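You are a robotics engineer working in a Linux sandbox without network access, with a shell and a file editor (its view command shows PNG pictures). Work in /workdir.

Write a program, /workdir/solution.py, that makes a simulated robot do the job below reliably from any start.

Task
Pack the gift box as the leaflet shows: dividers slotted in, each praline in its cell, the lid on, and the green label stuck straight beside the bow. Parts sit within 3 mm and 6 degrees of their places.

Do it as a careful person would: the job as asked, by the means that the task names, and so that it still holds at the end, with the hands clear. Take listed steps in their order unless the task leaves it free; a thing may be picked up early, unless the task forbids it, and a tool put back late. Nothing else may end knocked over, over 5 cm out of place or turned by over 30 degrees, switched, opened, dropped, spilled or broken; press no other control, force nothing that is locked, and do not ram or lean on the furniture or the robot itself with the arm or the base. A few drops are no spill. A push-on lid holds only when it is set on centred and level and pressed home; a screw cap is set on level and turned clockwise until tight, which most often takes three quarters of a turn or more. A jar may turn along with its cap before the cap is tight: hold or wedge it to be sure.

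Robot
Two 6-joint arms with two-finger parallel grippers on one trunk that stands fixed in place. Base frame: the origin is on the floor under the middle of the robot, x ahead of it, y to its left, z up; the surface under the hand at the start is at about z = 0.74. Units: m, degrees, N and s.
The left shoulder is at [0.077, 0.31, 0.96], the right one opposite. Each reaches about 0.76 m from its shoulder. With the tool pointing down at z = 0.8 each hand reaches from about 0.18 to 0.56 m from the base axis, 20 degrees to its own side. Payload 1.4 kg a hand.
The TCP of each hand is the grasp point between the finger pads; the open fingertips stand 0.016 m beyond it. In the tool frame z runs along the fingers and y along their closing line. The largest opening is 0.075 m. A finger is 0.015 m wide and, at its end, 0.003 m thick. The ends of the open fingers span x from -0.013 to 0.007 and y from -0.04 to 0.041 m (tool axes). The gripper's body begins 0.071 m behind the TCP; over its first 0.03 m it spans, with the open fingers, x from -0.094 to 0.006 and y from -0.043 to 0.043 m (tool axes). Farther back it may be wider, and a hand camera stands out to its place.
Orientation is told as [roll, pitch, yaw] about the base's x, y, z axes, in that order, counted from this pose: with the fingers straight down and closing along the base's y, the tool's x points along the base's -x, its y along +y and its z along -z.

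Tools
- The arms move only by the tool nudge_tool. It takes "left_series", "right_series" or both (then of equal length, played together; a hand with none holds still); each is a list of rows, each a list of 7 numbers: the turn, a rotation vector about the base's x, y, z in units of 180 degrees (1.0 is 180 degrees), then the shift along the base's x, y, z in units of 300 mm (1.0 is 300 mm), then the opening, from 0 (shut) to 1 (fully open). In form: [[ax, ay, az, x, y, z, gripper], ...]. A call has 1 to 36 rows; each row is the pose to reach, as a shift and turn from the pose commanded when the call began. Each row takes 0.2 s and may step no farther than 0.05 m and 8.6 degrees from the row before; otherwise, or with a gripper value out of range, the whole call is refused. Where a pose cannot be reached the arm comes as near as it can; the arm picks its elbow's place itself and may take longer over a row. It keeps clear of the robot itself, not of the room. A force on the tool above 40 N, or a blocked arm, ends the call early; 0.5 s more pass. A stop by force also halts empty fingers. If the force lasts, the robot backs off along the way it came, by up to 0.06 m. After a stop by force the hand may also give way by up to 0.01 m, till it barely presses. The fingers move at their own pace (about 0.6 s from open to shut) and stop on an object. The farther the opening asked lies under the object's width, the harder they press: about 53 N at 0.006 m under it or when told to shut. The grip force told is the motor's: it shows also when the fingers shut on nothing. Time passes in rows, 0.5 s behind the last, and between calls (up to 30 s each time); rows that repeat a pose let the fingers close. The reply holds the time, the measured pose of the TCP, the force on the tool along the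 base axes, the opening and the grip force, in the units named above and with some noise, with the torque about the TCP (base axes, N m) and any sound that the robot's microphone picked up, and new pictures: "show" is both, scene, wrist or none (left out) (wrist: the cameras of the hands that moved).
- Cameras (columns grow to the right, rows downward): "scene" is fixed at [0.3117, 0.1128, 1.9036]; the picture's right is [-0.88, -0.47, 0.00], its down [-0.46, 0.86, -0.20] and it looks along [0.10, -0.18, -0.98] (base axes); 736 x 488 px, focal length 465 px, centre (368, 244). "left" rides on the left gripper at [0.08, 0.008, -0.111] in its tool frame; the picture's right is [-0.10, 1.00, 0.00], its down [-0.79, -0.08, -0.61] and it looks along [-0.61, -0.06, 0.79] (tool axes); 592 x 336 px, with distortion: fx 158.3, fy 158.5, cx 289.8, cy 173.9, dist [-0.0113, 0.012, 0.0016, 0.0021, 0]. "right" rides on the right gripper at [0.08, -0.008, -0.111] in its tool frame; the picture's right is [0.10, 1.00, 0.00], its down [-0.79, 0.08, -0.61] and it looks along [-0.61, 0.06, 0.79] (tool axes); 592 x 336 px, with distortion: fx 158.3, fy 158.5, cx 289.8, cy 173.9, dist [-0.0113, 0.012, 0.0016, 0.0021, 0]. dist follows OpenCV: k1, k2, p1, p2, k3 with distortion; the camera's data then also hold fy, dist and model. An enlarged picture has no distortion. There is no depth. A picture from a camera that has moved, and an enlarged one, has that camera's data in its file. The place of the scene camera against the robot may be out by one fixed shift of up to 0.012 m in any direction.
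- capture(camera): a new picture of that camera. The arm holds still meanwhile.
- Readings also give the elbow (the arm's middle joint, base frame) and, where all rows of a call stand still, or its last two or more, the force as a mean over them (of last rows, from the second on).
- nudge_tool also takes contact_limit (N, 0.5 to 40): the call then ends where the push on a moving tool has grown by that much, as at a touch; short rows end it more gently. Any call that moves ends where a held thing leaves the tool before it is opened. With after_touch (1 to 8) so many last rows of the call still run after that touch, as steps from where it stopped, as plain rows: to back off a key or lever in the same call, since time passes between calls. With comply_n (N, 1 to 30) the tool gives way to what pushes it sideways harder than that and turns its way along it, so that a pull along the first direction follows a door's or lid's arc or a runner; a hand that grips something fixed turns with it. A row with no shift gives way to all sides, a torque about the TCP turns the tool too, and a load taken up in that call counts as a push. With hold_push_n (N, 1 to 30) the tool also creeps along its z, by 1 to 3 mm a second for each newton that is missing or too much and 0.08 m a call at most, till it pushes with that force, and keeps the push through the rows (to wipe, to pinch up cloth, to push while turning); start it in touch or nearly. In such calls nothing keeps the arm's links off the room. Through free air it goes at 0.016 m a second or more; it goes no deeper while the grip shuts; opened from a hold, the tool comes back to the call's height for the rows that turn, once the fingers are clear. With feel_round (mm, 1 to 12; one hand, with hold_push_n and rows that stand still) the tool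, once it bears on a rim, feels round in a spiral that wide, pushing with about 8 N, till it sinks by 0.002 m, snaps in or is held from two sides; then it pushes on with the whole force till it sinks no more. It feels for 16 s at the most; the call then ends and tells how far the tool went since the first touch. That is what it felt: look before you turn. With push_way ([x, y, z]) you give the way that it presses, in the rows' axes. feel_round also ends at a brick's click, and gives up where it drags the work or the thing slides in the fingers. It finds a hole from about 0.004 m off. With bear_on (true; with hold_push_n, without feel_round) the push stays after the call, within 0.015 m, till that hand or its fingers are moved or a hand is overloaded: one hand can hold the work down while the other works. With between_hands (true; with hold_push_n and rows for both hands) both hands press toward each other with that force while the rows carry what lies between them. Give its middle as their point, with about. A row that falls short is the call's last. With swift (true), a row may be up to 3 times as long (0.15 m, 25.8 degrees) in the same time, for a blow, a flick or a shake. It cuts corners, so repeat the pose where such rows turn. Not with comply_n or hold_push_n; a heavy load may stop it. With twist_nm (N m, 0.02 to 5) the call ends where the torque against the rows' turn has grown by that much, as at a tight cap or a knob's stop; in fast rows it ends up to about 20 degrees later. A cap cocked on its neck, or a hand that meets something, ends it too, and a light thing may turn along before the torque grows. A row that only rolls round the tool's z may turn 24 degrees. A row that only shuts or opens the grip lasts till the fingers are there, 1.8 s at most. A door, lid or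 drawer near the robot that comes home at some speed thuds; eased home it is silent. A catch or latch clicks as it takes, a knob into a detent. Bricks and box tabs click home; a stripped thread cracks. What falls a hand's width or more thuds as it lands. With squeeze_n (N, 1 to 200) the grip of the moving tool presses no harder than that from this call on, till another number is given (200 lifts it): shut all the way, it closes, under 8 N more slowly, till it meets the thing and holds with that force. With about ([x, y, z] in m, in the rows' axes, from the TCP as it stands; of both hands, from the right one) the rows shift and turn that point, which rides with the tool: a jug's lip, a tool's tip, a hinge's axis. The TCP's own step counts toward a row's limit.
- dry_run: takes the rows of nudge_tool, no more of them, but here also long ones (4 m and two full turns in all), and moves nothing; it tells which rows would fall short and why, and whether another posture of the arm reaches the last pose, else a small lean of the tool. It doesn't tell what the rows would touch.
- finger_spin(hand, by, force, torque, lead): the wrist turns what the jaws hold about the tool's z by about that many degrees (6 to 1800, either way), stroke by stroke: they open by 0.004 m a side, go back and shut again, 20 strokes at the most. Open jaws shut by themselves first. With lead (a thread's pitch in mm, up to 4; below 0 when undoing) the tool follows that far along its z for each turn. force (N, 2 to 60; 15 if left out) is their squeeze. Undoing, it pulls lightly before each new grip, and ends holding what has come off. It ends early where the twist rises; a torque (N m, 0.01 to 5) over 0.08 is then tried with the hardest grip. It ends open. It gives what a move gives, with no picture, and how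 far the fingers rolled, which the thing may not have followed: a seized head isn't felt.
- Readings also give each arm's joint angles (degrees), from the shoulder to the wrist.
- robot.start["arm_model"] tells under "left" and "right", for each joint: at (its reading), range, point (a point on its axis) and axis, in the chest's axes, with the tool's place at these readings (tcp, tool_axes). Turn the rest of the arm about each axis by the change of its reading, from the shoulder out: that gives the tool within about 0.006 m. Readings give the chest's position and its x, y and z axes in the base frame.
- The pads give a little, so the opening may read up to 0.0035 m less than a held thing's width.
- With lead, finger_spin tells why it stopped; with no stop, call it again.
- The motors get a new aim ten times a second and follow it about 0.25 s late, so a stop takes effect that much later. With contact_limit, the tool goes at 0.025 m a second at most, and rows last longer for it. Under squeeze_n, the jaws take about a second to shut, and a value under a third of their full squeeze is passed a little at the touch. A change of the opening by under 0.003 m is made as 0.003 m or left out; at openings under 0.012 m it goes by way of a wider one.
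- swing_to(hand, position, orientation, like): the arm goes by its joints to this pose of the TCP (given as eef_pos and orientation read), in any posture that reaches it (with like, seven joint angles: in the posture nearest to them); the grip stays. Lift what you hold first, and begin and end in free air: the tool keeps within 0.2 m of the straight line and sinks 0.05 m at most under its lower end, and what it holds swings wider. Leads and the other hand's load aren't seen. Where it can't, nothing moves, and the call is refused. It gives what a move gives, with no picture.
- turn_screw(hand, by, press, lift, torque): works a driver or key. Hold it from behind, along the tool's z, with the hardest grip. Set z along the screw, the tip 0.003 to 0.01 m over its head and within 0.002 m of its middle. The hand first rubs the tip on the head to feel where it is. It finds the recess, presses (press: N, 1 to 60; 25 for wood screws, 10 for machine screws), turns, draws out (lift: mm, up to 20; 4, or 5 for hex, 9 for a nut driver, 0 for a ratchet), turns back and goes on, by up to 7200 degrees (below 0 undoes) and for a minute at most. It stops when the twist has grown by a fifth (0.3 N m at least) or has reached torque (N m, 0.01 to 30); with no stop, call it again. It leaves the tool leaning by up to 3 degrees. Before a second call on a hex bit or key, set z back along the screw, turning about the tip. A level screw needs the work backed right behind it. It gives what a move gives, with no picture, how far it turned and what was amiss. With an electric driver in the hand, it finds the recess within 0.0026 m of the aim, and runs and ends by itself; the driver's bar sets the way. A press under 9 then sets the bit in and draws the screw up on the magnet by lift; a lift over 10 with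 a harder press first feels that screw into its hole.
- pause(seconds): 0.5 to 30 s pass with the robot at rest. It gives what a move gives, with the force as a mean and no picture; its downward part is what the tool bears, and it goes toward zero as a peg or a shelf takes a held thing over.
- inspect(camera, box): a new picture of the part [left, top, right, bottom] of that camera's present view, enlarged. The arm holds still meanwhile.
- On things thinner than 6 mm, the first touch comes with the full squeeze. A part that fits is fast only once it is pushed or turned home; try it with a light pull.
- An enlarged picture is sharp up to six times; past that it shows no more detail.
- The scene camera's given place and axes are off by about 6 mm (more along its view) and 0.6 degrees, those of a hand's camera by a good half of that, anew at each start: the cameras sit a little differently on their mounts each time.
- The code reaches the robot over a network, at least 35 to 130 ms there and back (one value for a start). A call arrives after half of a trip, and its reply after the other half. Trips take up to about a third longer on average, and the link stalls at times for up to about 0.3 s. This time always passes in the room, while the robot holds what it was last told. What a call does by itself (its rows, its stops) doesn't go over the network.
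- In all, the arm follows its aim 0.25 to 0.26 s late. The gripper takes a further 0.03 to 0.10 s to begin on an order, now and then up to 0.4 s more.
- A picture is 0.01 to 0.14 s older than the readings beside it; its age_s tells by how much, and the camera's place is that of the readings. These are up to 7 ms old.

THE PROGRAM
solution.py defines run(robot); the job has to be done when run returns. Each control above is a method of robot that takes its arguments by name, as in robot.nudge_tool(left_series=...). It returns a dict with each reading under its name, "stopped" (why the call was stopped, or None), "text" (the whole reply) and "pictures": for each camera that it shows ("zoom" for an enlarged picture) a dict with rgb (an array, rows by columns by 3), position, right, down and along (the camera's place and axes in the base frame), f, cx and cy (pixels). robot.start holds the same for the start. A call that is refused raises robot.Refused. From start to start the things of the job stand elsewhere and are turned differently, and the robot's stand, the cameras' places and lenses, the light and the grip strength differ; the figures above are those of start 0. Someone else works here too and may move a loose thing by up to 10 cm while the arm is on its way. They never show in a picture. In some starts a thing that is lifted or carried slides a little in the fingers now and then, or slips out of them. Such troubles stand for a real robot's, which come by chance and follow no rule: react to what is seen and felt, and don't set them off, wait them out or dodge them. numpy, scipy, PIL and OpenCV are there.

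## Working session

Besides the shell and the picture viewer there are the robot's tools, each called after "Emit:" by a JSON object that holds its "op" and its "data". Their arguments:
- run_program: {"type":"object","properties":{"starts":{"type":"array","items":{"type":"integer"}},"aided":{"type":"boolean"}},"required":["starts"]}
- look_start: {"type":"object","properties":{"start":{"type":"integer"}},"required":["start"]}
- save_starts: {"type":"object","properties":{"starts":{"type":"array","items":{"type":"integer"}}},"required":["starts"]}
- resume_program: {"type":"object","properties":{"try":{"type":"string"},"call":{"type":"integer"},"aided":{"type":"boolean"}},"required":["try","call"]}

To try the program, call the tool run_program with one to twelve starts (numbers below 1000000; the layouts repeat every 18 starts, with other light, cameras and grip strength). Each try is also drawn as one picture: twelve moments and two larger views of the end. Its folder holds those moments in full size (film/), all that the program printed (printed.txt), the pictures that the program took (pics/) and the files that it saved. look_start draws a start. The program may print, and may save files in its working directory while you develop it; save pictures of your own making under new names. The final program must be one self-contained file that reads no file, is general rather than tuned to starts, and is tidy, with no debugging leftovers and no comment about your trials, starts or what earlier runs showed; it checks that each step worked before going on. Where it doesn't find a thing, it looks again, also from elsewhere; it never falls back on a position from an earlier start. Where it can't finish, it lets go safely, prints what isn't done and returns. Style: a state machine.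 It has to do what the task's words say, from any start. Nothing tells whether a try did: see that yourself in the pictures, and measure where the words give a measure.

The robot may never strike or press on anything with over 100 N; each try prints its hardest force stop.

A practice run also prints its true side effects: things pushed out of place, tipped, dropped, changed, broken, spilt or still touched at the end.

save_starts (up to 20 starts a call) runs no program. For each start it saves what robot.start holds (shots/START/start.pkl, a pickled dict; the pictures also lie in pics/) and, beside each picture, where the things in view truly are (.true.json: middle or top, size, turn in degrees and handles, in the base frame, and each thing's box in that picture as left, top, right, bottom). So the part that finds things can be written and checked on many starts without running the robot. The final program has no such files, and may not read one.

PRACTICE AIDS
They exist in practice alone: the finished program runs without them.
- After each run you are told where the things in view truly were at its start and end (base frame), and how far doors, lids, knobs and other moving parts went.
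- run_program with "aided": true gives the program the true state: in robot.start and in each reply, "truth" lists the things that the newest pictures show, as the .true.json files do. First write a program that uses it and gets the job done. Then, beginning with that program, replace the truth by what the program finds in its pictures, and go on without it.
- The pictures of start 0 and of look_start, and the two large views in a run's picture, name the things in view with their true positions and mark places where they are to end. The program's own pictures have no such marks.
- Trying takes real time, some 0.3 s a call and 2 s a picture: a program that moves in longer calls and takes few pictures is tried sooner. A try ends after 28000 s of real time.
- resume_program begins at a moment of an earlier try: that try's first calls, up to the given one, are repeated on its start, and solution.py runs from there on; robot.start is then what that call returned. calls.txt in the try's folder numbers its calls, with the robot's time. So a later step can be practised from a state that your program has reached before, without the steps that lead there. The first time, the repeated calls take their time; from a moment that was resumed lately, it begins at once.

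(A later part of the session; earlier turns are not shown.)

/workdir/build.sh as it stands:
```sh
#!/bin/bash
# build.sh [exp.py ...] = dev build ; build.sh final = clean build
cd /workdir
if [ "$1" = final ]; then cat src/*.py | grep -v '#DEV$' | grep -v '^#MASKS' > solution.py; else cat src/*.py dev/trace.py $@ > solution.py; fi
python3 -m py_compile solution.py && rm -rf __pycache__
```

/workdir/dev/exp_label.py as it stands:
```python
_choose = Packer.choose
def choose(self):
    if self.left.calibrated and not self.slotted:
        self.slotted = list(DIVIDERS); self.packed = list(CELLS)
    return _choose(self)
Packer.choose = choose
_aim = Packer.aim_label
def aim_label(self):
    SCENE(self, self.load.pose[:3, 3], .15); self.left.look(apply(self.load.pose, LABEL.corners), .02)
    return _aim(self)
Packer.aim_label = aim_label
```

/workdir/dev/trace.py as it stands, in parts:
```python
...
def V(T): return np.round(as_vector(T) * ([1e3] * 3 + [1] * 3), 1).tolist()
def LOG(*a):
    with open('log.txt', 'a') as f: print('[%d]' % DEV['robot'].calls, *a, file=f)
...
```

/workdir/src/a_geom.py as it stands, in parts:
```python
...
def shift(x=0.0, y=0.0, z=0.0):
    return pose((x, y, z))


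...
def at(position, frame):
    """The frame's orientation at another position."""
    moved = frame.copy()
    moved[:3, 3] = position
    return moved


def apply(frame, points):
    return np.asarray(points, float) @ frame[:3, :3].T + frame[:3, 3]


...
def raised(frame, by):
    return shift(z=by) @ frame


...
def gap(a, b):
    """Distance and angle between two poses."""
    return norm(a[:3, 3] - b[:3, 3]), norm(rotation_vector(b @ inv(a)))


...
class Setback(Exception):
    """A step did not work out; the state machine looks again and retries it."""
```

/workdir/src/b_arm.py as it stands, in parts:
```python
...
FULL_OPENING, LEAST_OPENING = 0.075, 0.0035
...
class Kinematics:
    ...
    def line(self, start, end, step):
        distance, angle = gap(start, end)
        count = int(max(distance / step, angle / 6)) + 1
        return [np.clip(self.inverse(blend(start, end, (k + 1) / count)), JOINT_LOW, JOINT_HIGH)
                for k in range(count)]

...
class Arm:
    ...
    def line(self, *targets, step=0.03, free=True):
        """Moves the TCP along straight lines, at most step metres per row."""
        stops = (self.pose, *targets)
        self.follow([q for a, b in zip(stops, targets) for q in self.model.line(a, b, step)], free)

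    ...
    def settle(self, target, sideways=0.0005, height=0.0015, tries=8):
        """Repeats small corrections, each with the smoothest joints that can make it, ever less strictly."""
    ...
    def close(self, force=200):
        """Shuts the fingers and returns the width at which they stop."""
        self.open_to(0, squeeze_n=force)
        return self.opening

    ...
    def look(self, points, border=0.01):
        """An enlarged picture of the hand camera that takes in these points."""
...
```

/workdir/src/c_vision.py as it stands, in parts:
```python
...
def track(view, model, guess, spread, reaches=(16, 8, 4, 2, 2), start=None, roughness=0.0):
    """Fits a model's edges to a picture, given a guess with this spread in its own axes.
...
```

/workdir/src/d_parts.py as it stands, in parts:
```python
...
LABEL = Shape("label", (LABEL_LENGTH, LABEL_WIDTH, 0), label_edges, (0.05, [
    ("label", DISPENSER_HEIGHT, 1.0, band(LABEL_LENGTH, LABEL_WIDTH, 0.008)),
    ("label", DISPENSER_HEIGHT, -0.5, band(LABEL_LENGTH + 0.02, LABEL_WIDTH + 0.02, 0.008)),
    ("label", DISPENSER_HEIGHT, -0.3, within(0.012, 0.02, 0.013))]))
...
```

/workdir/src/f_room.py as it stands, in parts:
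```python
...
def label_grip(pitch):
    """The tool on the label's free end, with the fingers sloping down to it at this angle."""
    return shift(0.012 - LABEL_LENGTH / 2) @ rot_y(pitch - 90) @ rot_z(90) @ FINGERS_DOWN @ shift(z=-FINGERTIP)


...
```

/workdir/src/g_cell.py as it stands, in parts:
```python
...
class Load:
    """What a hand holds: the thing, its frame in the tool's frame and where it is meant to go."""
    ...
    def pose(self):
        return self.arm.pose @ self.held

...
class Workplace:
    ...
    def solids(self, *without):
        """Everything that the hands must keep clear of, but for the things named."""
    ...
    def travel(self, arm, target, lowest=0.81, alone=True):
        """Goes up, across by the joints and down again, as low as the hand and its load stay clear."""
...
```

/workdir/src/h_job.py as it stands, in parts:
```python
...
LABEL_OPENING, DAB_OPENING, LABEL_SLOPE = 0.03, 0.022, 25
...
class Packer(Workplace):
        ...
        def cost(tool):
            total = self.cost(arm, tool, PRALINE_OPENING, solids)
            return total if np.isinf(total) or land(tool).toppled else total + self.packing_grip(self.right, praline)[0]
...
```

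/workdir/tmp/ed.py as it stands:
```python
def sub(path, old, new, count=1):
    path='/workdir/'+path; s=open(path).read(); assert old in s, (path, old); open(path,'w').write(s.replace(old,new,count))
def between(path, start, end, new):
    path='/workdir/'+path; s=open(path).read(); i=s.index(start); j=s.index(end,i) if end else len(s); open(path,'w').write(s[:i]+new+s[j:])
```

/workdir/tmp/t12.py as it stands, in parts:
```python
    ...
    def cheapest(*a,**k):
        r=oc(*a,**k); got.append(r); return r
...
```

View /workdir/tmp/a.png

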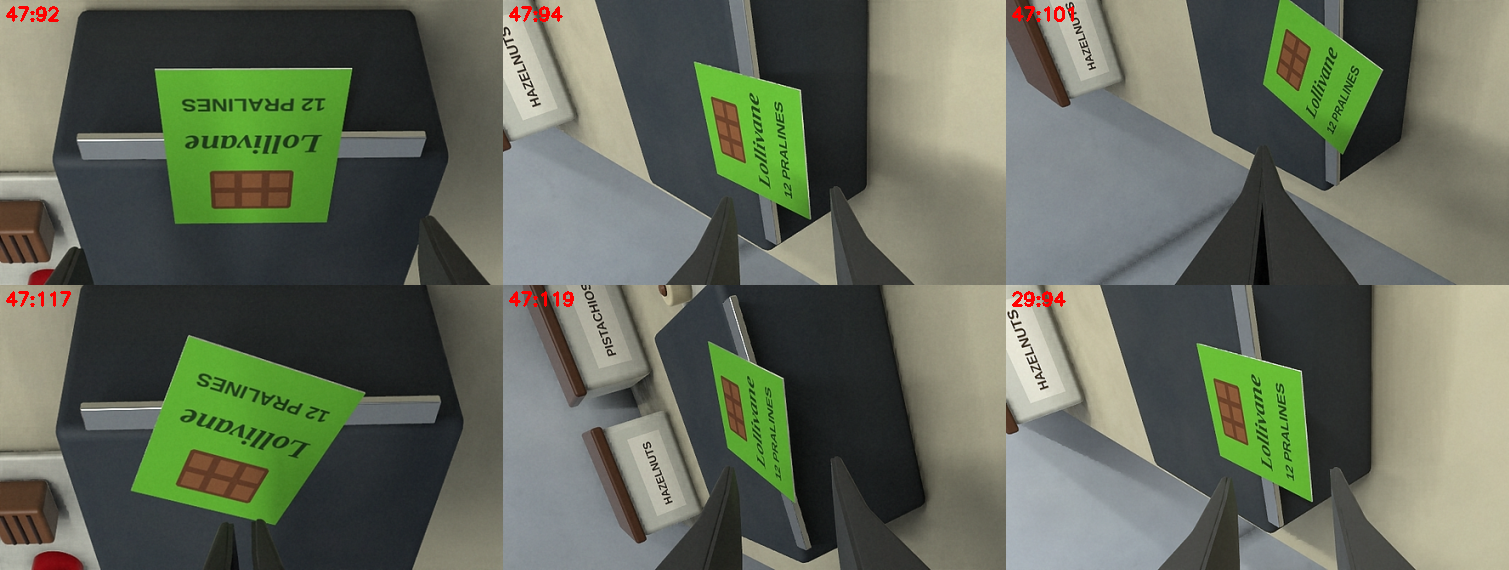

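```bash
cd /workdir && python3 - <<'E'
exec(open('tmp/ed.py').read())
between('src/h_job.py','        grip = cheapest([(((pitch - 12) / 14) ** 2','        self.load = Load(arm, LABEL','''        pitch, grip = cheapest([(((pitch - 12) / 14) ** 2, pitch, label_grip(pitch)) for pitch in range(8, 53, 4)],
                               lambda _, grip: sum(self.cost(arm, label @ grip @ shift(z=-back), LABEL_OPENING,
                                                             self.solids(LABEL), 0.02) for back in (0, 0.035)),
                               "reach the label")
        # Steep fingers would shove the label away as they shut, so the lower one lifts its end first.
        under, lift = (shift(0.008, 0, -0.004), 0.015) if pitch > 26 else (np.eye(4), 0)
        arm.grip = LABEL_OPENING / FULL_OPENING
        self.travel(arm, label @ under @ grip @ shift(z=-0.035), 0.84)
        fit = track(arm.look(apply(label, LABEL.corners), 0.025), label_edges, label, [0.004] * 3 + [0.7] * 3, (20, 10, 4, 2))
        LOG("label %.2f" % fit.share, V(inv(label) @ fit.pose), pitch)  #DEV
        if fit.share < 0.3:
            raise Setback("the label is not where it was")
        target = at(fit.pose[:3, 3], label) @ under @ grip
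        arm.line(target @ shift(z=-0.02), target, step=0.005)
        arm.settle(target, 0.001, 0.001, 6)
        if gap(arm.pose, target)[0] > 0.003:
            raise Setback("the fingers do not get to the label")
        arm.line(raised(arm.pose, lift), step=0.003)
        LOG("scooped", V(inv(at(fit.pose[:3, 3], label)) @ arm.pose @ inv(grip)))  #DEV
        if arm.close() > 0.002:
            raise Setback("the fingers missed the label")
''')
E
./build.sh dev/exp_label.py
```

```text
(no output)
```

Emit:
{"op": "run_program", "data": {"starts": [165,183,201,219,128,141]}}

```text
start 165: the program ran to its end; ended at 398 s after 166 calls; force stops 0; side effects: none; picture: runs/041_start165/film.png
truly, at the start (base frame, m): praline box middle [0.392, -0.178, 0.756], turned -106.0 degrees; long divider middle [0.469, -0.505, 0.752], turned -114.0 degrees; short divider middle [0.433, -0.38, 0.752], turned -24.0 degrees; short divider middle [0.413, -0.425, 0.752], turned -24.0 degrees; short divider middle [0.393, -0.471, 0.752], turned -24.0 degrees; short divider middle [0.373, -0.517, 0.752], turned -24.0 degrees; short divider middle [0.352, -0.563, 0.752], turned -24.0 degrees; dark dome praline middle [0.488, 0.115, 0.756], turned 54.0 degrees; dark dome praline middle [0.478, 0.056, 0.756], turned -87.0 degrees; white nut praline middle [0.602, 0.215, 0.754], turned -90.0 degrees; white nut praline middle [0.665, 0.145, 0.749], turned -52.0 degrees; square milk praline middle [0.488, 0.216, 0.755], turned -90.0 degrees; square milk praline middle [0.488, 0.159, 0.755], turned -90.0 degrees; pink fluted praline middle [0.545, 0.102, 0.756], turned -90.0 degrees; pink fluted praline middle [0.57, 0.031, 0.756], turned -173.0 degrees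; green pistachio praline middle [0.64, 0.085, 0.753], turned 68.0 degrees
truly, at the end (base frame, m): praline box middle [0.37, -0.156, 0.756], turned 150.0 degrees; long divider middle [0.469, -0.505, 0.752], turned -114.0 degrees; short divider middle [0.433, -0.38, 0.752], turned -24.0 degrees; short divider middle [0.413, -0.425, 0.752], turned -24.0 degrees; short divider middle [0.393, -0.471, 0.752], turned -24.0 degrees; short divider middle [0.373, -0.517, 0.752], turned -24.0 degrees; short divider middle [0.352, -0.563, 0.752], turned -24.0 degrees; dark dome praline middle [0.488, 0.115, 0.756], turned 54.0 degrees; dark dome praline middle [0.478, 0.056, 0.756], turned -87.0 degrees; white nut praline middle [0.602, 0.215, 0.754], turned -90.0 degrees; white nut praline middle [0.665, 0.145, 0.749], turned -52.0 degrees; square milk praline middle [0.488, 0.216, 0.755], turned -90.0 degrees; square milk praline middle [0.488, 0.159, 0.755], turned -90.0 degrees; pink fluted praline middle [0.545, 0.102, 0.756], turned -90.0 degrees; pink fluted praline middle [0.57, 0.031, 0.756], turned -173.0 degrees; green pistachio praline middle [0.64, 0.085, 0.753], turned 68.0 degrees
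The gift box is packed.

start 183: the program ran to its end; ended at 758 s after 223 calls; force stops 0; side effects: none; picture: runs/041_start183/film.png
truly, at the start (base frame, m): praline box middle [0.392, -0.178, 0.756], turned -106.0 degrees; long divider middle [0.469, -0.505, 0.752], turned -114.0 degrees; short divider middle [0.433, -0.38, 0.752], turned -24.0 degrees; short divider middle [0.413, -0.425, 0.752], turned -24.0 degrees; short divider middle [0.393, -0.471, 0.752], turned -24.0 degrees; short divider middle [0.373, -0.517, 0.752], turned -24.0 degrees; short divider middle [0.352, -0.563, 0.752], turned -24.0 degrees; dark dome praline middle [0.488, 0.115, 0.756], turned 54.0 degrees; dark dome praline middle [0.478, 0.056, 0.756], turned -87.0 degrees; white nut praline middle [0.602, 0.215, 0.754], turned -90.0 degrees; white nut praline middle [0.665, 0.145, 0.749], turned -52.0 degrees; square milk praline middle [0.488, 0.216, 0.755], turned -90.0 degrees; square milk praline middle [0.488, 0.159, 0.755], turned -90.0 degrees; pink fluted praline middle [0.545, 0.102, 0.756], turned -90.0 degrees; pink fluted praline middle [0.57, 0.031, 0.756], turned -173.0 degrees; green pistachio praline middle [0.64, 0.085, 0.753], turned 68.0 degrees
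truly, at the end (base frame, m): praline box middle [0.369, -0.158, 0.756], turned 150.0 degrees; long divider middle [0.469, -0.505, 0.752], turned -114.0 degrees; short divider middle [0.433, -0.38, 0.752], turned -24.0 degrees; short divider middle [0.413, -0.425, 0.752], turned -24.0 degrees; short divider middle [0.393, -0.471, 0.752], turned -24.0 degrees; short divider middle [0.373, -0.517, 0.752], turned -24.0 degrees; short divider middle [0.352, -0.563, 0.752], turned -24.0 degrees; dark dome praline middle [0.488, 0.115, 0.756], turned 54.0 degrees; dark dome praline middle [0.478, 0.056, 0.756], turned -87.0 degrees; white nut praline middle [0.602, 0.215, 0.754], turned -90.0 degrees; white nut praline middle [0.665, 0.145, 0.749], turned -52.0 degrees; square milk praline middle [0.488, 0.216, 0.755], turned -90.0 degrees; square milk praline middle [0.488, 0.159, 0.755], turned -90.0 degrees; pink fluted praline middle [0.545, 0.102, 0.756], turned -90.0 degrees; pink fluted praline middle [0.57, 0.031, 0.756], turned -173.0 degrees; green pistachio praline middle [0.64, 0.085, 0.753], turned 68.0 degrees
Giving up: the label is not to be seen
Not done: stick the label on

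start 201: the program ran to its end; ended at 754 s after 212 calls; force stops 1, the hardest at 40 N; side effects: gb label is still touched; picture: runs/041_start201/film.png
truly, at the start (base frame, m): praline box middle [0.392, -0.178, 0.756], turned -106.0 degrees; long divider middle [0.469, -0.505, 0.752], turned -114.0 degrees; short divider middle [0.433, -0.38, 0.752], turned -24.0 degrees; short divider middle [0.413, -0.425, 0.752], turned -24.0 degrees; short divider middle [0.393, -0.471, 0.752], turned -24.0 degrees; short divider middle [0.373, -0.517, 0.752], turned -24.0 degrees; short divider middle [0.352, -0.563, 0.752], turned -24.0 degrees; dark dome praline middle [0.488, 0.115, 0.756], turned 54.0 degrees; dark dome praline middle [0.478, 0.056, 0.756], turned -87.0 degrees; white nut praline middle [0.602, 0.215, 0.754], turned -90.0 degrees; white nut praline middle [0.665, 0.145, 0.749], turned -52.0 degrees; square milk praline middle [0.488, 0.216, 0.755], turned -90.0 degrees; square milk praline middle [0.488, 0.159, 0.755], turned -90.0 degrees; pink fluted praline middle [0.545, 0.102, 0.756], turned -90.0 degrees; pink fluted praline middle [0.57, 0.031, 0.756], turned -173.0 degrees; green pistachio praline middle [0.64, 0.085, 0.753], turned 68.0 degrees
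truly, at the end (base frame, m): praline box middle [0.364, -0.159, 0.756], turned 150.0 degrees; long divider middle [0.469, -0.505, 0.752], turned -114.0 degrees; short divider middle [0.433, -0.38, 0.752], turned -24.0 degrees; short divider middle [0.413, -0.425, 0.752], turned -24.0 degrees; short divider middle [0.393, -0.471, 0.752], turned -24.0 degrees; short divider middle [0.373, -0.517, 0.752], turned -24.0 degrees; short divider middle [0.352, -0.563, 0.752], turned -24.0 degrees; dark dome praline middle [0.488, 0.115, 0.756], turned 54.0 degrees; dark dome praline middle [0.478, 0.056, 0.756], turned -87.0 degrees; white nut praline middle [0.602, 0.215, 0.754], turned -90.0 degrees; white nut praline middle [0.665, 0.145, 0.749], turned -52.0 degrees; square milk praline middle [0.488, 0.216, 0.755], turned -90.0 degrees; square milk praline middle [0.488, 0.159, 0.755], turned -90.0 degrees; pink fluted praline middle [0.545, 0.102, 0.756], turned -90.0 degrees; pink fluted praline middle [0.57, 0.031, 0.756], turned -173.0 degrees; green pistachio praline middle [0.64, 0.085, 0.753], turned 68.0 degrees
Giving up: the label is not to be seen
Not done: stick the label on

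start 219: the program ran to its end; ended at 737 s after 211 calls; force stops 1, the hardest at 40 N; side effects: gb label is still touched; picture: runs/041_start219/film.png
truly, at the start (base frame, m): praline box middle [0.392, -0.178, 0.756], turned -106.0 degrees; long divider middle [0.469, -0.505, 0.752], turned -114.0 degrees; short divider middle [0.433, -0.38, 0.752], turned -24.0 degrees; short divider middle [0.413, -0.425, 0.752], turned -24.0 degrees; short divider middle [0.393, -0.471, 0.752], turned -24.0 degrees; short divider middle [0.373, -0.517, 0.752], turned -24.0 degrees; short divider middle [0.352, -0.563, 0.752], turned -24.0 degrees; dark dome praline middle [0.488, 0.115, 0.756], turned 54.0 degrees; dark dome praline middle [0.478, 0.056, 0.756], turned -87.0 degrees; white nut praline middle [0.602, 0.215, 0.754], turned -90.0 degrees; white nut praline middle [0.665, 0.145, 0.749], turned -52.0 degrees; square milk praline middle [0.488, 0.216, 0.755], turned -90.0 degrees; square milk praline middle [0.488, 0.159, 0.755], turned -90.0 degrees; pink fluted praline middle [0.545, 0.102, 0.756], turned -90.0 degrees; pink fluted praline middle [0.57, 0.031, 0.756], turned -173.0 degrees; green pistachio praline middle [0.64, 0.085, 0.753], turned 68.0 degrees
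truly, at the end (base frame, m): praline box middle [0.365, -0.161, 0.756], turned 150.0 degrees; long divider middle [0.469, -0.505, 0.752], turned -114.0 degrees; short divider middle [0.433, -0.38, 0.752], turned -24.0 degrees; short divider middle [0.413, -0.425, 0.752], turned -24.0 degrees; short divider middle [0.393, -0.471, 0.752], turned -24.0 degrees; short divider middle [0.373, -0.517, 0.752], turned -24.0 degrees; short divider middle [0.352, -0.563, 0.752], turned -24.0 degrees; dark dome praline middle [0.488, 0.115, 0.756], turned 54.0 degrees; dark dome praline middle [0.478, 0.056, 0.756], turned -87.0 degrees; white nut praline middle [0.602, 0.215, 0.754], turned -90.0 degrees; white nut praline middle [0.665, 0.145, 0.749], turned -52.0 degrees; square milk praline middle [0.488, 0.216, 0.755], turned -90.0 degrees; square milk praline middle [0.488, 0.159, 0.755], turned -90.0 degrees; pink fluted praline middle [0.545, 0.102, 0.756], turned -90.0 degrees; pink fluted praline middle [0.57, 0.031, 0.756], turned -173.0 degrees; green pistachio praline middle [0.64, 0.085, 0.753], turned 68.0 degrees
Giving up: the label is not to be seen
Not done: stick the label on

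start 128: the program ran to its end; ended at 387 s after 165 calls; force stops 0; side effects: none; picture: runs/041_start128/film.png
truly, at the start (base frame, m): praline box middle [0.491, -0.157, 0.756], turned -99.0 degrees; long divider middle [0.539, -0.466, 0.752], turned -107.0 degrees; short divider middle [0.489, -0.346, 0.752], turned -17.0 degrees; short divider middle [0.474, -0.394, 0.752], turned -17.0 degrees; short divider middle [0.46, -0.441, 0.752], turned -17.0 degrees; short divider middle [0.445, -0.489, 0.752], turned -17.0 degrees; short divider middle [0.43, -0.537, 0.752], turned -17.0 degrees; dark dome praline middle [0.434, 0.109, 0.751], turned 94.0 degrees; dark dome praline middle [0.526, 0.072, 0.756], turned 143.0 degrees; white nut praline middle [0.721, 0.277, 0.749], turned 19.0 degrees; white nut praline middle [0.768, 0.198, 0.749], turned 100.0 degrees; square milk praline middle [0.635, 0.284, 0.75], turned 56.0 degrees; square milk praline middle [0.549, 0.162, 0.755], turned -99.0 degrees; pink fluted praline middle [0.577, 0.103, 0.756], turned -123.0 degrees; pink fluted praline middle [0.595, 0.044, 0.756], turned -90.0 degrees; green pistachio praline middle [0.652, 0.102, 0.755], turned -90.0 degrees
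truly, at the end (base frame, m): praline box middle [0.368, -0.154, 0.756], turned 149.0 degrees; long divider middle [0.539, -0.466, 0.752], turned -107.0 degrees; short divider middle [0.489, -0.346, 0.752], turned -17.0 degrees; short divider middle [0.474, -0.394, 0.752], turned -17.0 degrees; short divider middle [0.46, -0.441, 0.752], turned -17.0 degrees; short divider middle [0.445, -0.489, 0.752], turned -17.0 degrees; short divider middle [0.43, -0.537, 0.752], turned -17.0 degrees; dark dome praline middle [0.434, 0.109, 0.751], turned 94.0 degrees; dark dome praline middle [0.526, 0.072, 0.756], turned 143.0 degrees; white nut praline middle [0.721, 0.277, 0.749], turned 19.0 degrees; white nut praline middle [0.768, 0.198, 0.749], turned 100.0 degrees; square milk praline middle [0.635, 0.284, 0.75], turned 56.0 degrees; square milk praline middle [0.549, 0.162, 0.755], turned -99.0 degrees; pink fluted praline middle [0.577, 0.103, 0.756], turned -123.0 degrees; pink fluted praline middle [0.595, 0.044, 0.756], turned -90.0 degrees; green pistachio praline middle [0.652, 0.102, 0.755], turned -90.0 degrees
The gift box is packed.

start 141: the program ran to its end; ended at 394 s after 158 calls; force stops 0; side effects: none; picture: runs/041_start141/film.png
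truly, at the start (base frame, m): praline box middle [0.331, -0.112, 0.755], turned 100.0 degrees; long divider middle [0.587, -0.415, 0.752], turned -82.0 degrees; short divider middle [0.49, -0.328, 0.752], turned 8.0 degrees; short divider middle [0.497, -0.377, 0.752], turned 8.0 degrees; short divider middle [0.505, -0.427, 0.752], turned 8.0 degrees; short divider middle [0.512, -0.476, 0.752], turned 8.0 degrees; short divider middle [0.519, -0.526, 0.752], turned 8.0 degrees; dark dome praline middle [0.489, 0.139, 0.756], turned 20.0 degrees; dark dome praline middle [0.489, 0.065, 0.755], turned 77.0 degrees; white nut praline middle [0.676, 0.187, 0.749], turned -27.0 degrees; white nut praline middle [0.595, 0.183, 0.754], turned 159.0 degrees; square milk praline middle [0.469, 0.287, 0.755], turned 67.0 degrees; square milk praline middle [0.467, 0.196, 0.755], turned -33.0 degrees; pink fluted praline middle [0.545, 0.152, 0.756], turned -90.0 degrees; pink fluted praline middle [0.547, 0.057, 0.753], turned -83.0 degrees; green pistachio praline middle [0.675, 0.087, 0.75], turned 143.0 degrees
truly, at the end (base frame, m): praline box middle [0.371, -0.145, 0.756], turned -30.0 degrees; long divider middle [0.587, -0.415, 0.752], turned -82.0 degrees; short divider middle [0.49, -0.328, 0.752], turned 8.0 degrees; short divider middle [0.497, -0.377, 0.752], turned 8.0 degrees; short divider middle [0.505, -0.427, 0.752], turned 8.0 degrees; short divider middle [0.512, -0.476, 0.752], turned 8.0 degrees; short divider middle [0.519, -0.526, 0.752], turned 8.0 degrees; dark dome praline middle [0.489, 0.139, 0.756], turned 20.0 degrees; dark dome praline middle [0.489, 0.065, 0.755], turned 77.0 degrees; white nut praline middle [0.676, 0.187, 0.749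], turned -27.0 degrees; white nut praline middle [0.595, 0.183, 0.754], turned 159.0 degrees; square milk praline middle [0.469, 0.287, 0.755], turned 67.0 degrees; square milk praline middle [0.467, 0.196, 0.755], turned -33.0 degrees; pink fluted praline middle [0.545, 0.152, 0.756], turned -90.0 degrees; pink fluted praline middle [0.547, 0.057, 0.753], turned -83.0 degrees; green pistachio praline middle [0.675, 0.087, 0.75], turned 143.0 degrees
The gift box is packed.
```

```bash
cd /workdir; ls runs | tail -15; cat tmp/sum.sh; wc -l src/*.py; tmp/sum.sh 041 "final\|\] label\|scooped" | cut -c1-220 | head -80
```

```text
039_start118
039_start119
039_start121
039_start122
039_start123
039_start124
040_start129
040_start132
040_start147
041_start128
041_start141
041_start165
041_start183
041_start201
041_start219
#!/bin/bash
# sum.sh run [pattern]
for d in /workdir/runs/$1_start*; do echo "== $(basename $d)"; grep "SETB\|DROP\|${2:-check \|stray\|raked\|in cell\|final\|lid rel}" $d/log.txt | sed "s/, 0\.0\|, -0\.0//g; s/SETBACK/!!/; s/; the commanded.*//; s/ praline//" | cut -c1-150; done
   111 src/a_geom.py
   239 src/b_arm.py
   240 src/c_vision.py
   323 src/d_parts.py
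    54 src/e_calib.py
   103 src/f_room.py
   244 src/g_cell.py
   882 src/h_job.py
  2196 total
== 041_start128
[98] label 0.88 [-1.6, -0.7, 1.8, 0.4, 0.8, -0.1] 28
[101] scooped [9.6, 2.1, 11.0, -0.2, 0.3]
[110] label in hand 0.90 [-5.1, -0.4, 0.6, 0.5, 0.8, 1.0]
[117] label in hand 0.89 [-2.2, 1.4, -0.4, 0.6, 0.3, 0.2]
[125] label in hand 0.90 [0.1, -0.2, 0.2]
[163] final 0.99 [-0.4, -0.6, 0.5, -0.2, -0.3, 0.6]
== 041_start141
[99] label 0.88 [-5.9, -0.5, 1.9, 0.7, 0.3, 0.3] 28
[103] scooped [6.4, 0.6, 9.3, 0.1, 0.3, 0.1]
[112] label in hand 0.90 [0.4, 1.5, -0.4, 0.6, 1.8, 1.3]
[119] label in hand 0.91 [-0.7, 0.4, -0.2, 0.1, -0.2]
[124] label in hand 0.91 [-0.5, 0.3, -0.1, -0.1, -0.1]
[156] final 0.98 [0.1, -0.2, 0.3, -0.2, -0.1, 0.5]
== 041_start165
[97] label 0.93 [-2.5, -1.5, -0.1, 0.1, 1.0] 44
[102] scooped [10.1, 0.6, 13.0, 0.1, -0.2]
[111] label in hand 0.90 [4.7, 0.8, 0.8, -0.3, 1.7, -0.1]
[118] label in hand 0.91 [0.1, -0.3, -0.4, -0.1]
[124] label in hand 0.91 [-0.4, 0.1, -0.2, 0.1, 0.2]
[164] final 0.99 [0.4, 0.3, -0.3, -0.2, -0.1, 0.2]
== 041_start183
[95] label 0.92 [-1.2, -3.8, 3.0, 0.2, 0.4, -0.2] 40
[101] scooped [9.4, 0.5, 12.7, 0.1, 0.3]
[110] label in hand 0.00 [0.0]
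[110] !! the label is not seen clearly in the fingers
[126] !! the label is not to be seen
[138] !! the label is not to be seen
[150] !! the label is not to be seen
[162] !! the label is not to be seen
[174] !! the label is not to be seen
[186] !! the label is not to be seen
[198] !! the label is not to be seen
[210] !! the label is not to be seen
[222] !! the label is not to be seen
== 041_start201
[97] label 0.92 [-3.3, -1.6, 0.9, 0.5, 0.5, 0.3] 40
[101] scooped [9.9, -0.3, 14.4, -0.2, 0.4, -0.2]
[102] !! stopped in row 1 (left hand): the force on the tool passed its limit at 40 N (the readings are from after the stop)
[115] !! the label is not to be seen
[127] !! the label is not to be seen
[139] !! the label is not to be seen
[151] !! the label is not to be seen
[163] !! the label is not to be seen
[175] !! the label is not to be seen
[187] !! the label is not to be seen
[199] !! the label is not to be seen
[211] !! the label is not to be seen
== 041_start219
[96] label 0.87 [-1.2, -5.0, 1.8, 0.2, 1.1] 44
[100] scooped [9.5, 0.5, 13.3, 0.1, -0.7]
[101] !! stopped in row 1 (left hand): the force on the tool passed its limit at 40 N (the readings are from after the stop)
[114] !! the label is not to be seen
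[126] !! the label is not to be seen
[138] !! the label is not to be seen
[150] !! the label is not to be seen
[162] !! the label is not to be seen
[174] !! the label is not to be seen
[186] !! the label is not to be seen
[198] !! the label is not to be seen
[210] !! the label is not to be seen
```

```bash
cd /workdir; grep -n "def \|^class " src/h_job.py; cat dev/exp_label.py
```

```text
16:def pinch(arm, thickness, what, force=200):
24:def lookout(arm, praline, grip):
29:def seat_of(praline):
38:def cell_grips(height):
44:def righting(held):
55:class Packer(Workplace):
58:    def __init__(self, robot):
65:    def undone(self):
72:    def start(self):
78:    def choose(self):
103:    def recover(self):
117:    def note_loss(self):
126:    def look_again(self):
130:    def finish(self):
140:    def free_spot(self, load):
150:    def calibrate_right(self):
154:    def calibrate_left(self):
158:    def survey_near(self):
165:    def survey_far(self):
172:    def box_astray(self):
179:    def take_box(self):
198:    def set_box(self):
212:    def divider_grip(self, divider, rack):
222:    def take_divider(self):
243:    def slide_rack(self, goal):
260:    def pull_rack(self):
279:    def show_divider(self):
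297:    def insert_divider(self):
304:        def tool(push, depth, rise=0, side=0):
310:        def standing():
335:    def cell_cost(self, tool):
339:    def open_cells(self):
344:    def access(self, arm, praline, grip, opening, solids):
353:    def fetch_grip(self, arm, praline):
364:    def raking_grip(self, arm, praline):
381:    def packing_grip(self, arm, praline):
393:    def take_praline(self):
416:    def grasp(self, arm, praline, grip, place=None):
423:    def close_in(self, arm, praline, plan, opening):
442:    def rake_praline(self, arm, praline):
456:    def look_down(self, frame, height):
465:    def look_at(self, kind, place):
477:    def search_box(self, kinds):
501:    def search_praline(self):
503:        def count():
517:    def lift_stray(self, stray):
540:    def stage_praline(self):
549:        def land(tool):
554:        def cost(tool):
571:    def place_praline(self):
576:        def tool(height, inward=0.0):
601:    def check_praline(self, learn=0.0):
622:    def pinch_in_cell(self, off):
637:    def centre_praline(self, off):
649:    def lift_praline(self, off):
660:    def take_lid(self):
674:    def set_lid(self):
680:        def tool(draw, depth, rises=(0, 0)):
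706:    def check_lid(self):
722:    def take_label(self):
753:    def label_tool(self, height, back=0.0):
758:    def watch_label(self):
762:    def measure_package(self):
773:    def aim_label(self):
777:        def strain(place):
799:    def lay_label(self):
823:    def dab(self, *spots):
842:    def press_label(self):
850:    def check_label(self):
866:def run(robot):
_choose = Packer.choose
def choose(self):
    if self.left.calibrated and not self.slotted:
        self.slotted = list(DIVIDERS); self.packed = list(CELLS)
    return _choose(self)
Packer.choose = choose
_aim = Packer.aim_label
def aim_label(self):
    SCENE(self, self.load.pose[:3, 3], .15); self.left.look(apply(self.load.pose, LABEL.corners), .02)
    return _aim(self)
Packer.aim_label = aim_label
```

```bash
cd /workdir; sed -n 55,150p src/h_job.py; sed -n 720,882p src/h_job.py
```

```text
class Packer(Workplace):
    """The states of the job. Each does one step, checks it and returns the next state."""

    def __init__(self, robot):
        super().__init__(robot)
        self.box_place = self.rack_home = self.label_place = self.lost = None
        self.rack_pulled = self.closed = self.label_laid = self.labelled = False
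        self.unchecked, self.attempt, self.failed, self.tries = [], [], [], Counter()
        self.drift = np.zeros(2)

    def undone(self):
        """The steps of the leaflet that are still to do."""
        steps = [("slot in a divider", divider in self.slotted) for divider in DIVIDERS]
        steps += [("pack a %s praline" % cell.kind.name, cell in self.packed) for cell in CELLS]
        steps += [("put the lid on", self.closed), ("stick the label on", self.labelled)]
        return [step for step, done in steps if not done]

    def start(self):
        for arm in (self.left, self.right):
            arm.swing(resting_pose(arm))
        self.parked = {"left", "right"}
        return self.choose

    def choose(self):
        """Goes on with what a hand holds, or else with the first thing that is not done."""
        self.attempt = []
        if self.missing and not (self.load and self.load.thing is self.missing):
            return self.look_again
        if self.load:
            carriers = {BOX: self.set_box, LID: self.set_lid, LABEL: self.aim_label}
            carriers.update(dict.fromkeys(DIVIDERS, self.show_divider))
            return carriers.get(self.load.thing, self.place_praline if self.load.goal is not None else self.stage_praline)
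        for wanted, state in ((not self.right.calibrated, self.calibrate_right),
                              (LID not in self.known and not self.closed, self.survey_near),
                              (self.unchecked, self.check_praline),
                              (self.lost, self.search_praline),
                              (PACKAGE in self.known and not self.closed, self.check_lid),
                              (self.box_astray(), self.take_box),
                              (not self.left.calibrated, self.calibrate_left),
                              (len(self.slotted) < len(DIVIDERS), self.take_divider),
                              (LABEL not in self.known and not self.closed, self.survey_far),
                              (len(self.packed) < len(CELLS), self.take_praline),
                              (not self.closed, self.take_lid),
                              (not self.labelled, self.press_label if self.label_laid else self.take_label)):
            if wanted:
                return state
        return self.finish

    def recover(self):
        """Lifts the hands off the work after a setback. A hand keeps what it still holds."""
        self.failed += self.attempt
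        for arm in (self.right, self.left):
            if arm.name not in self.parked:
                arm.send([arm.command] * 4)
                if self.load and self.load.arm is arm and not self.load.present:
                    self.note_loss()
                if arm.grip == 0 and not (self.load and self.load.arm is arm):
                    arm.open_to(arm.opening + 0.004)
                arm.line(raised(arm.pose, np.clip(0.83 - arm.pose[2, 3], 0.005, 0.05)), step=0.006, free=False)
            arm.anchor()
        return self.choose

    def note_loss(self):
        """Notes where to look for what has slipped out of the fingers. It may have moved packed pralines."""
        thing, frame, self.load = self.load.thing, self.load.pose, None
        if thing in (BOX, LID):
            self.unchecked += self.packed
            self.known[thing], self.missing = at((*frame[:2, 3], TABLE), level(frame)), thing
        elif isinstance(thing, Praline):
            self.lost = thing, frame[:3, 3]

    def look_again(self):
        self.find(self.missing)
        return self.choose

    def finish(self):
        """Sets down what a hand still holds, clears the hands away and tells what is not done."""
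        if self.load:
            load, spot = self.load, self.free_spot(self.load)
            self.travel(load.arm, load.tool(raised(spot, 0.02)))
            load.arm.line(load.tool(spot), step=0.004, free=False)
            self.let_go(load.arm, load.width + 0.012)
        for arm in (self.right, self.left):
            self.park(arm)

    def free_spot(self, load):
        """A place on the table with room for what a hand holds."""
        solids, arm, height = self.solids(load.thing), load.arm, TABLE + DISPENSER_HEIGHT * (load.thing is LABEL)
        frames = [(np.hypot(x - load.pose[0, 3], y - load.pose[1, 3]), at((x, y, height), level(load.pose)))
                  for x, y in product(np.arange(0.25, 0.6, 0.04), np.arange(-0.4, 0.45, 0.04))]
        return cheapest(frames, lambda frame: self.cost(arm, load.tool(raised(frame, 0.01)), PLATE_OPENING, solids[1:])
                        + crowding(clearance(frame, footprint(load.thing), solids[1:]), 0.02), "set the part down")

    # ------------------------------------------------------------------------ getting ready

    def calibrate_right(self):
    # ------------------------------------------------------------------------ label

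    def take_label(self):
        """Pinches the end that sticks out of the dispenser and peels the label off upward."""
        arm = self.left
        self.travel(arm, self.viewpoint(arm, self.find(LABEL)[:3, 3], 0.07, 20))
        self.measure(arm, LABEL)
        label = self.known[LABEL] = level(self.known[LABEL])
        pitch, grip = cheapest([(((pitch - 12) / 14) ** 2, pitch, label_grip(pitch)) for pitch in range(8, 53, 4)],
                               lambda _, grip: sum(self.cost(arm, label @ grip @ shift(z=-back), LABEL_OPENING,
                                                             self.solids(LABEL), 0.02) for back in (0, 0.035)),
                               "reach the label")
        # Steep fingers would shove the label away as they shut, so the lower one lifts its end first.
        under, lift = (shift(0.008, 0, -0.004), 0.015) if pitch > 26 else (np.eye(4), 0)
        arm.grip = LABEL_OPENING / FULL_OPENING
        self.travel(arm, label @ under @ grip @ shift(z=-0.035), 0.84)
        fit = track(arm.look(apply(label, LABEL.corners), 0.025), label_edges, label, [0.004] * 3 + [0.7] * 3, (20, 10, 4, 2))
        LOG("label %.2f" % fit.share, V(inv(label) @ fit.pose), pitch)  #DEV
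        if fit.share < 0.3:
            raise Setback("the label is not where it was")
        target = at(fit.pose[:3, 3], label) @ under @ grip
        arm.line(target @ shift(z=-0.02), target, step=0.005)
        arm.settle(target, 0.001, 0.001, 6)
        if gap(arm.pose, target)[0] > 0.003:
            raise Setback("the fingers do not get to the label")
        arm.line(raised(arm.pose, lift), step=0.003)
        LOG("scooped", V(inv(at(fit.pose[:3, 3], label)) @ arm.pose @ inv(grip)))  #DEV
        if arm.close() > 0.002:
            raise Setback("the fingers missed the label")
        self.load = Load(arm, LABEL, inv(label_grip(0)))
        arm.line(raised(arm.pose, 0.03), raised(arm.pose, 0.05), step=0.003, free=False)
        return self.aim_label

    def label_tool(self, height, back=0.0):
        """The left tool with the label sloping down to its far edge, which is this high over its place."""
        far = self.known[PACKAGE] @ self.label_place @ LABEL_FRONT
        return self.load.tool(far @ shift(-back, 0, height) @ rot_y(LABEL_SLOPE) @ inv(LABEL_FRONT))

    def watch_label(self):
        point = apply(self.known[PACKAGE] @ self.label_place, (0.015, 0, 0))
        self.travel(self.right, self.viewpoint(self.right, point, 0.1, 15, 10), 0.87, alone=False)

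    def measure_package(self):
        """Measures the closed box, and by the ribbon how the lid lies within its play. Returns the picture."""
        view = self.right.look(apply(self.known[PACKAGE], PACKAGE.corners))
        self.measure(self.right, PACKAGE, view)
        fit = track(view, ribbon_edges, self.known[PACKAGE] @ LID_SEAT, (0.001, 0.0007, 0.0002, 0.1, 0.1, 0.1), (6, 3, 2))
        LOG("ribbon %.2f" % fit.share, V(inv(self.known[PACKAGE] @ LID_SEAT) @ fit.pose))  #DEV
        if fit.share < 0.4:
            raise Setback("the lid does not sit right")
        self.known[PACKAGE] = fit.pose @ inv(LID_SEAT)
        return view

    def aim_label(self):
        """Steered by the right camera, brings the label's far edge just above its place."""
        arm, eye, load = self.left, self.right, self.load

        def strain(place):
            self.label_place = place
            return arm.model.strain(self.label_tool(0))
        self.label_place = cheapest([(0, rot_z(flip) @ LABEL_PLACE) for flip in (0, 180)], strain, "bring the label to the lid")
        self.travel(arm, self.label_tool(0.03), 0.84)
        self.watch_label()
        for height in (0.01, 0.003, 0.003, 0.003, 0.003, 0.003):
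            self.measure_package()
            fit = track(eye.look(apply(load.pose, LABEL.corners), 0.02), label_edges, load.pose,
                        [0.01] * 3 + [3] * 3, (60, 30, 12, 6, 3, 2))
            LOG("label in hand %.2f" % fit.share, V(inv(load.pose) @ fit.pose))  #DEV
            if fit.share < LABEL.share:
                self.load = load if fit.share > 0.1 else None
                raise Setback("the label is not seen clearly in the fingers")
            load.held = inv(arm.pose) @ fit.pose
            off = inv(self.known[PACKAGE] @ self.label_place @ LABEL_FRONT) @ load.pose @ LABEL_FRONT
            LOG("off", V(off))  #DEV
            if norm(off[:2, 3]) < 0.0012 and off[2, 3] < 0.005:
                return self.lay_label
            arm.settle(self.label_tool(height), 0.0005, 0.001)
        raise Setback("the label does not come over its place")

    def lay_label(self):
        """Lowers the label step by step. Its far edge slides ahead as it bends, and is steered onto its place."""
        arm, eye, load = self.left, self.right, self.load
        for height, back in ((-0.002, 0.001), (-0.005, 0.0012), (-0.007, 0.0008), *[(-0.007, 0)] * 4):
            arm.settle(self.label_tool(height, back), 0.0004, 0.001)
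            view = self.measure_package()
            far = self.known[PACKAGE] @ self.label_place @ LABEL_FRONT
            fit = track(view, label_front_edges, far @ rot_y(12), (0.003, 0.003, 0.0002, 0.5, 10, 2), (12, 6, 3, 2))
            off, supposed = (inv(far) @ fit.pose)[:2, 3] - (LABEL_CREEP, 0), (inv(far) @ load.pose @ LABEL_FRONT)[:2, 3]
            LOG("far edge %.2f" % fit.share, V(inv(far) @ fit.pose), supposed * 1e3)  #DEV
            if fit.share < 0.5:
                raise Setback("the label's edge is not seen clearly")
            if height <= -0.007 and norm(off) < 0.0007:
                break
            load.held = inv(arm.pose) @ far @ shift(*(off - supposed)) @ inv(far) @ load.pose
        down, *away = [self.label_tool(*way) for way in ((-0.014, 0.0015), (-0.011, 0.0015), (-0.011, 0.028), (0.02, 0.07))]
        # The label's glue holds on to the lower finger, so the other hand keeps the label down.
        self.dab(0.023)
        arm.line(down, step=0.002, free=False)
        arm.grip, self.load, self.label_laid = 0.012 / FULL_OPENING, None, True
        arm.line(*away[:2], step=0.002, free=False)
        arm.line(away[2], step=0.008)
        return self.press_label

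    def dab(self, *spots):
        """Presses the right fingertips on the label at these places along it, and stays on the last one."""
        arm, place = self.right, self.known[PACKAGE] @ self.label_place
        grip = cheapest([(0, plate_grip(0, 0, 25, turn)) for turn in (0, 180)],
                        lambda grip: arm.model.strain(place @ grip), "press the label") @ shift(-0.006, 0, -0.001)
        arm.grip = DAB_OPENING / FULL_OPENING
        for spot in spots:
            tool = place @ shift(spot) @ grip
            arm.line(raised(arm.pose, 0.008), raised(tool, 0.006), step=0.008)
            arm.settle(raised(tool, 0.004), 0.001, 0.002, 2)
            depth = 0.006
            for _ in range(3):
                arm.line(raised(tool, -depth), step=0.003, free=False)
                reached = tool[2, 3] - arm.pose[2, 3]
                if depth - reached > 0.004:
                    break
                depth = reached + 0.006
            LOG("dab", V(inv(place) @ arm.pose @ inv(grip)), arm.readings["right_ft_force"])  #DEV

    def press_label(self):
        arm = self.right
        self.dab(0.008, -0.008, -0.023)
        arm.line(raised(arm.pose, 0.015), raised(arm.pose, 0.04), step=0.008)
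        arm.grip = 1.0
        self.park(self.left)
        return self.check_label

    def check_label(self):
        self.watch_label()
        view = self.measure_package()
        place = self.known[PACKAGE] @ self.label_place
        fit = track(view, label_edges, place, (0.005, 0.005, 0.002, 0.5, 0.5, 5), (30, 12, 6, 3, 2))
        LOG("final %.2f" % fit.share, V(inv(place) @ fit.pose))  #DEV
        FINAL(self)  #DEV
        distance, angle = gap(place, fit.pose)
        if fit.share < LABEL.share:
            raise Setback("the label is not seen on the lid")
        if distance > 0.003 or angle > 6:
            print("The label is stuck %.1f mm and %.0f degrees off its place." % (distance * 1e3, angle))
        self.labelled = True
        return self.choose


def run(robot):
    robot = WATCH(robot)  #DEV
    job = Packer(robot)
    state, setbacks = job.start, Counter()
    job, state = RESUME(robot, job, state)  #DEV
    while state:
        CHECKPOINT(robot, job, state)  #DEV
        try:
            state = state()
        except (Setback, robot.Refused) as trouble:
            LOG("SETBACK", trouble)  #DEV
            stage = len(job.undone())
            setbacks[stage] += 1
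            if setbacks[stage] == ATTEMPTS:
                print("Giving up:", trouble)
            state = job.recover if setbacks[stage] < ATTEMPTS else job.finish if setbacks[stage] < ATTEMPTS + 2 else None
    print("Not done: " + ", ".join(job.undone()) if job.undone() else "The gift box is packed.")
```

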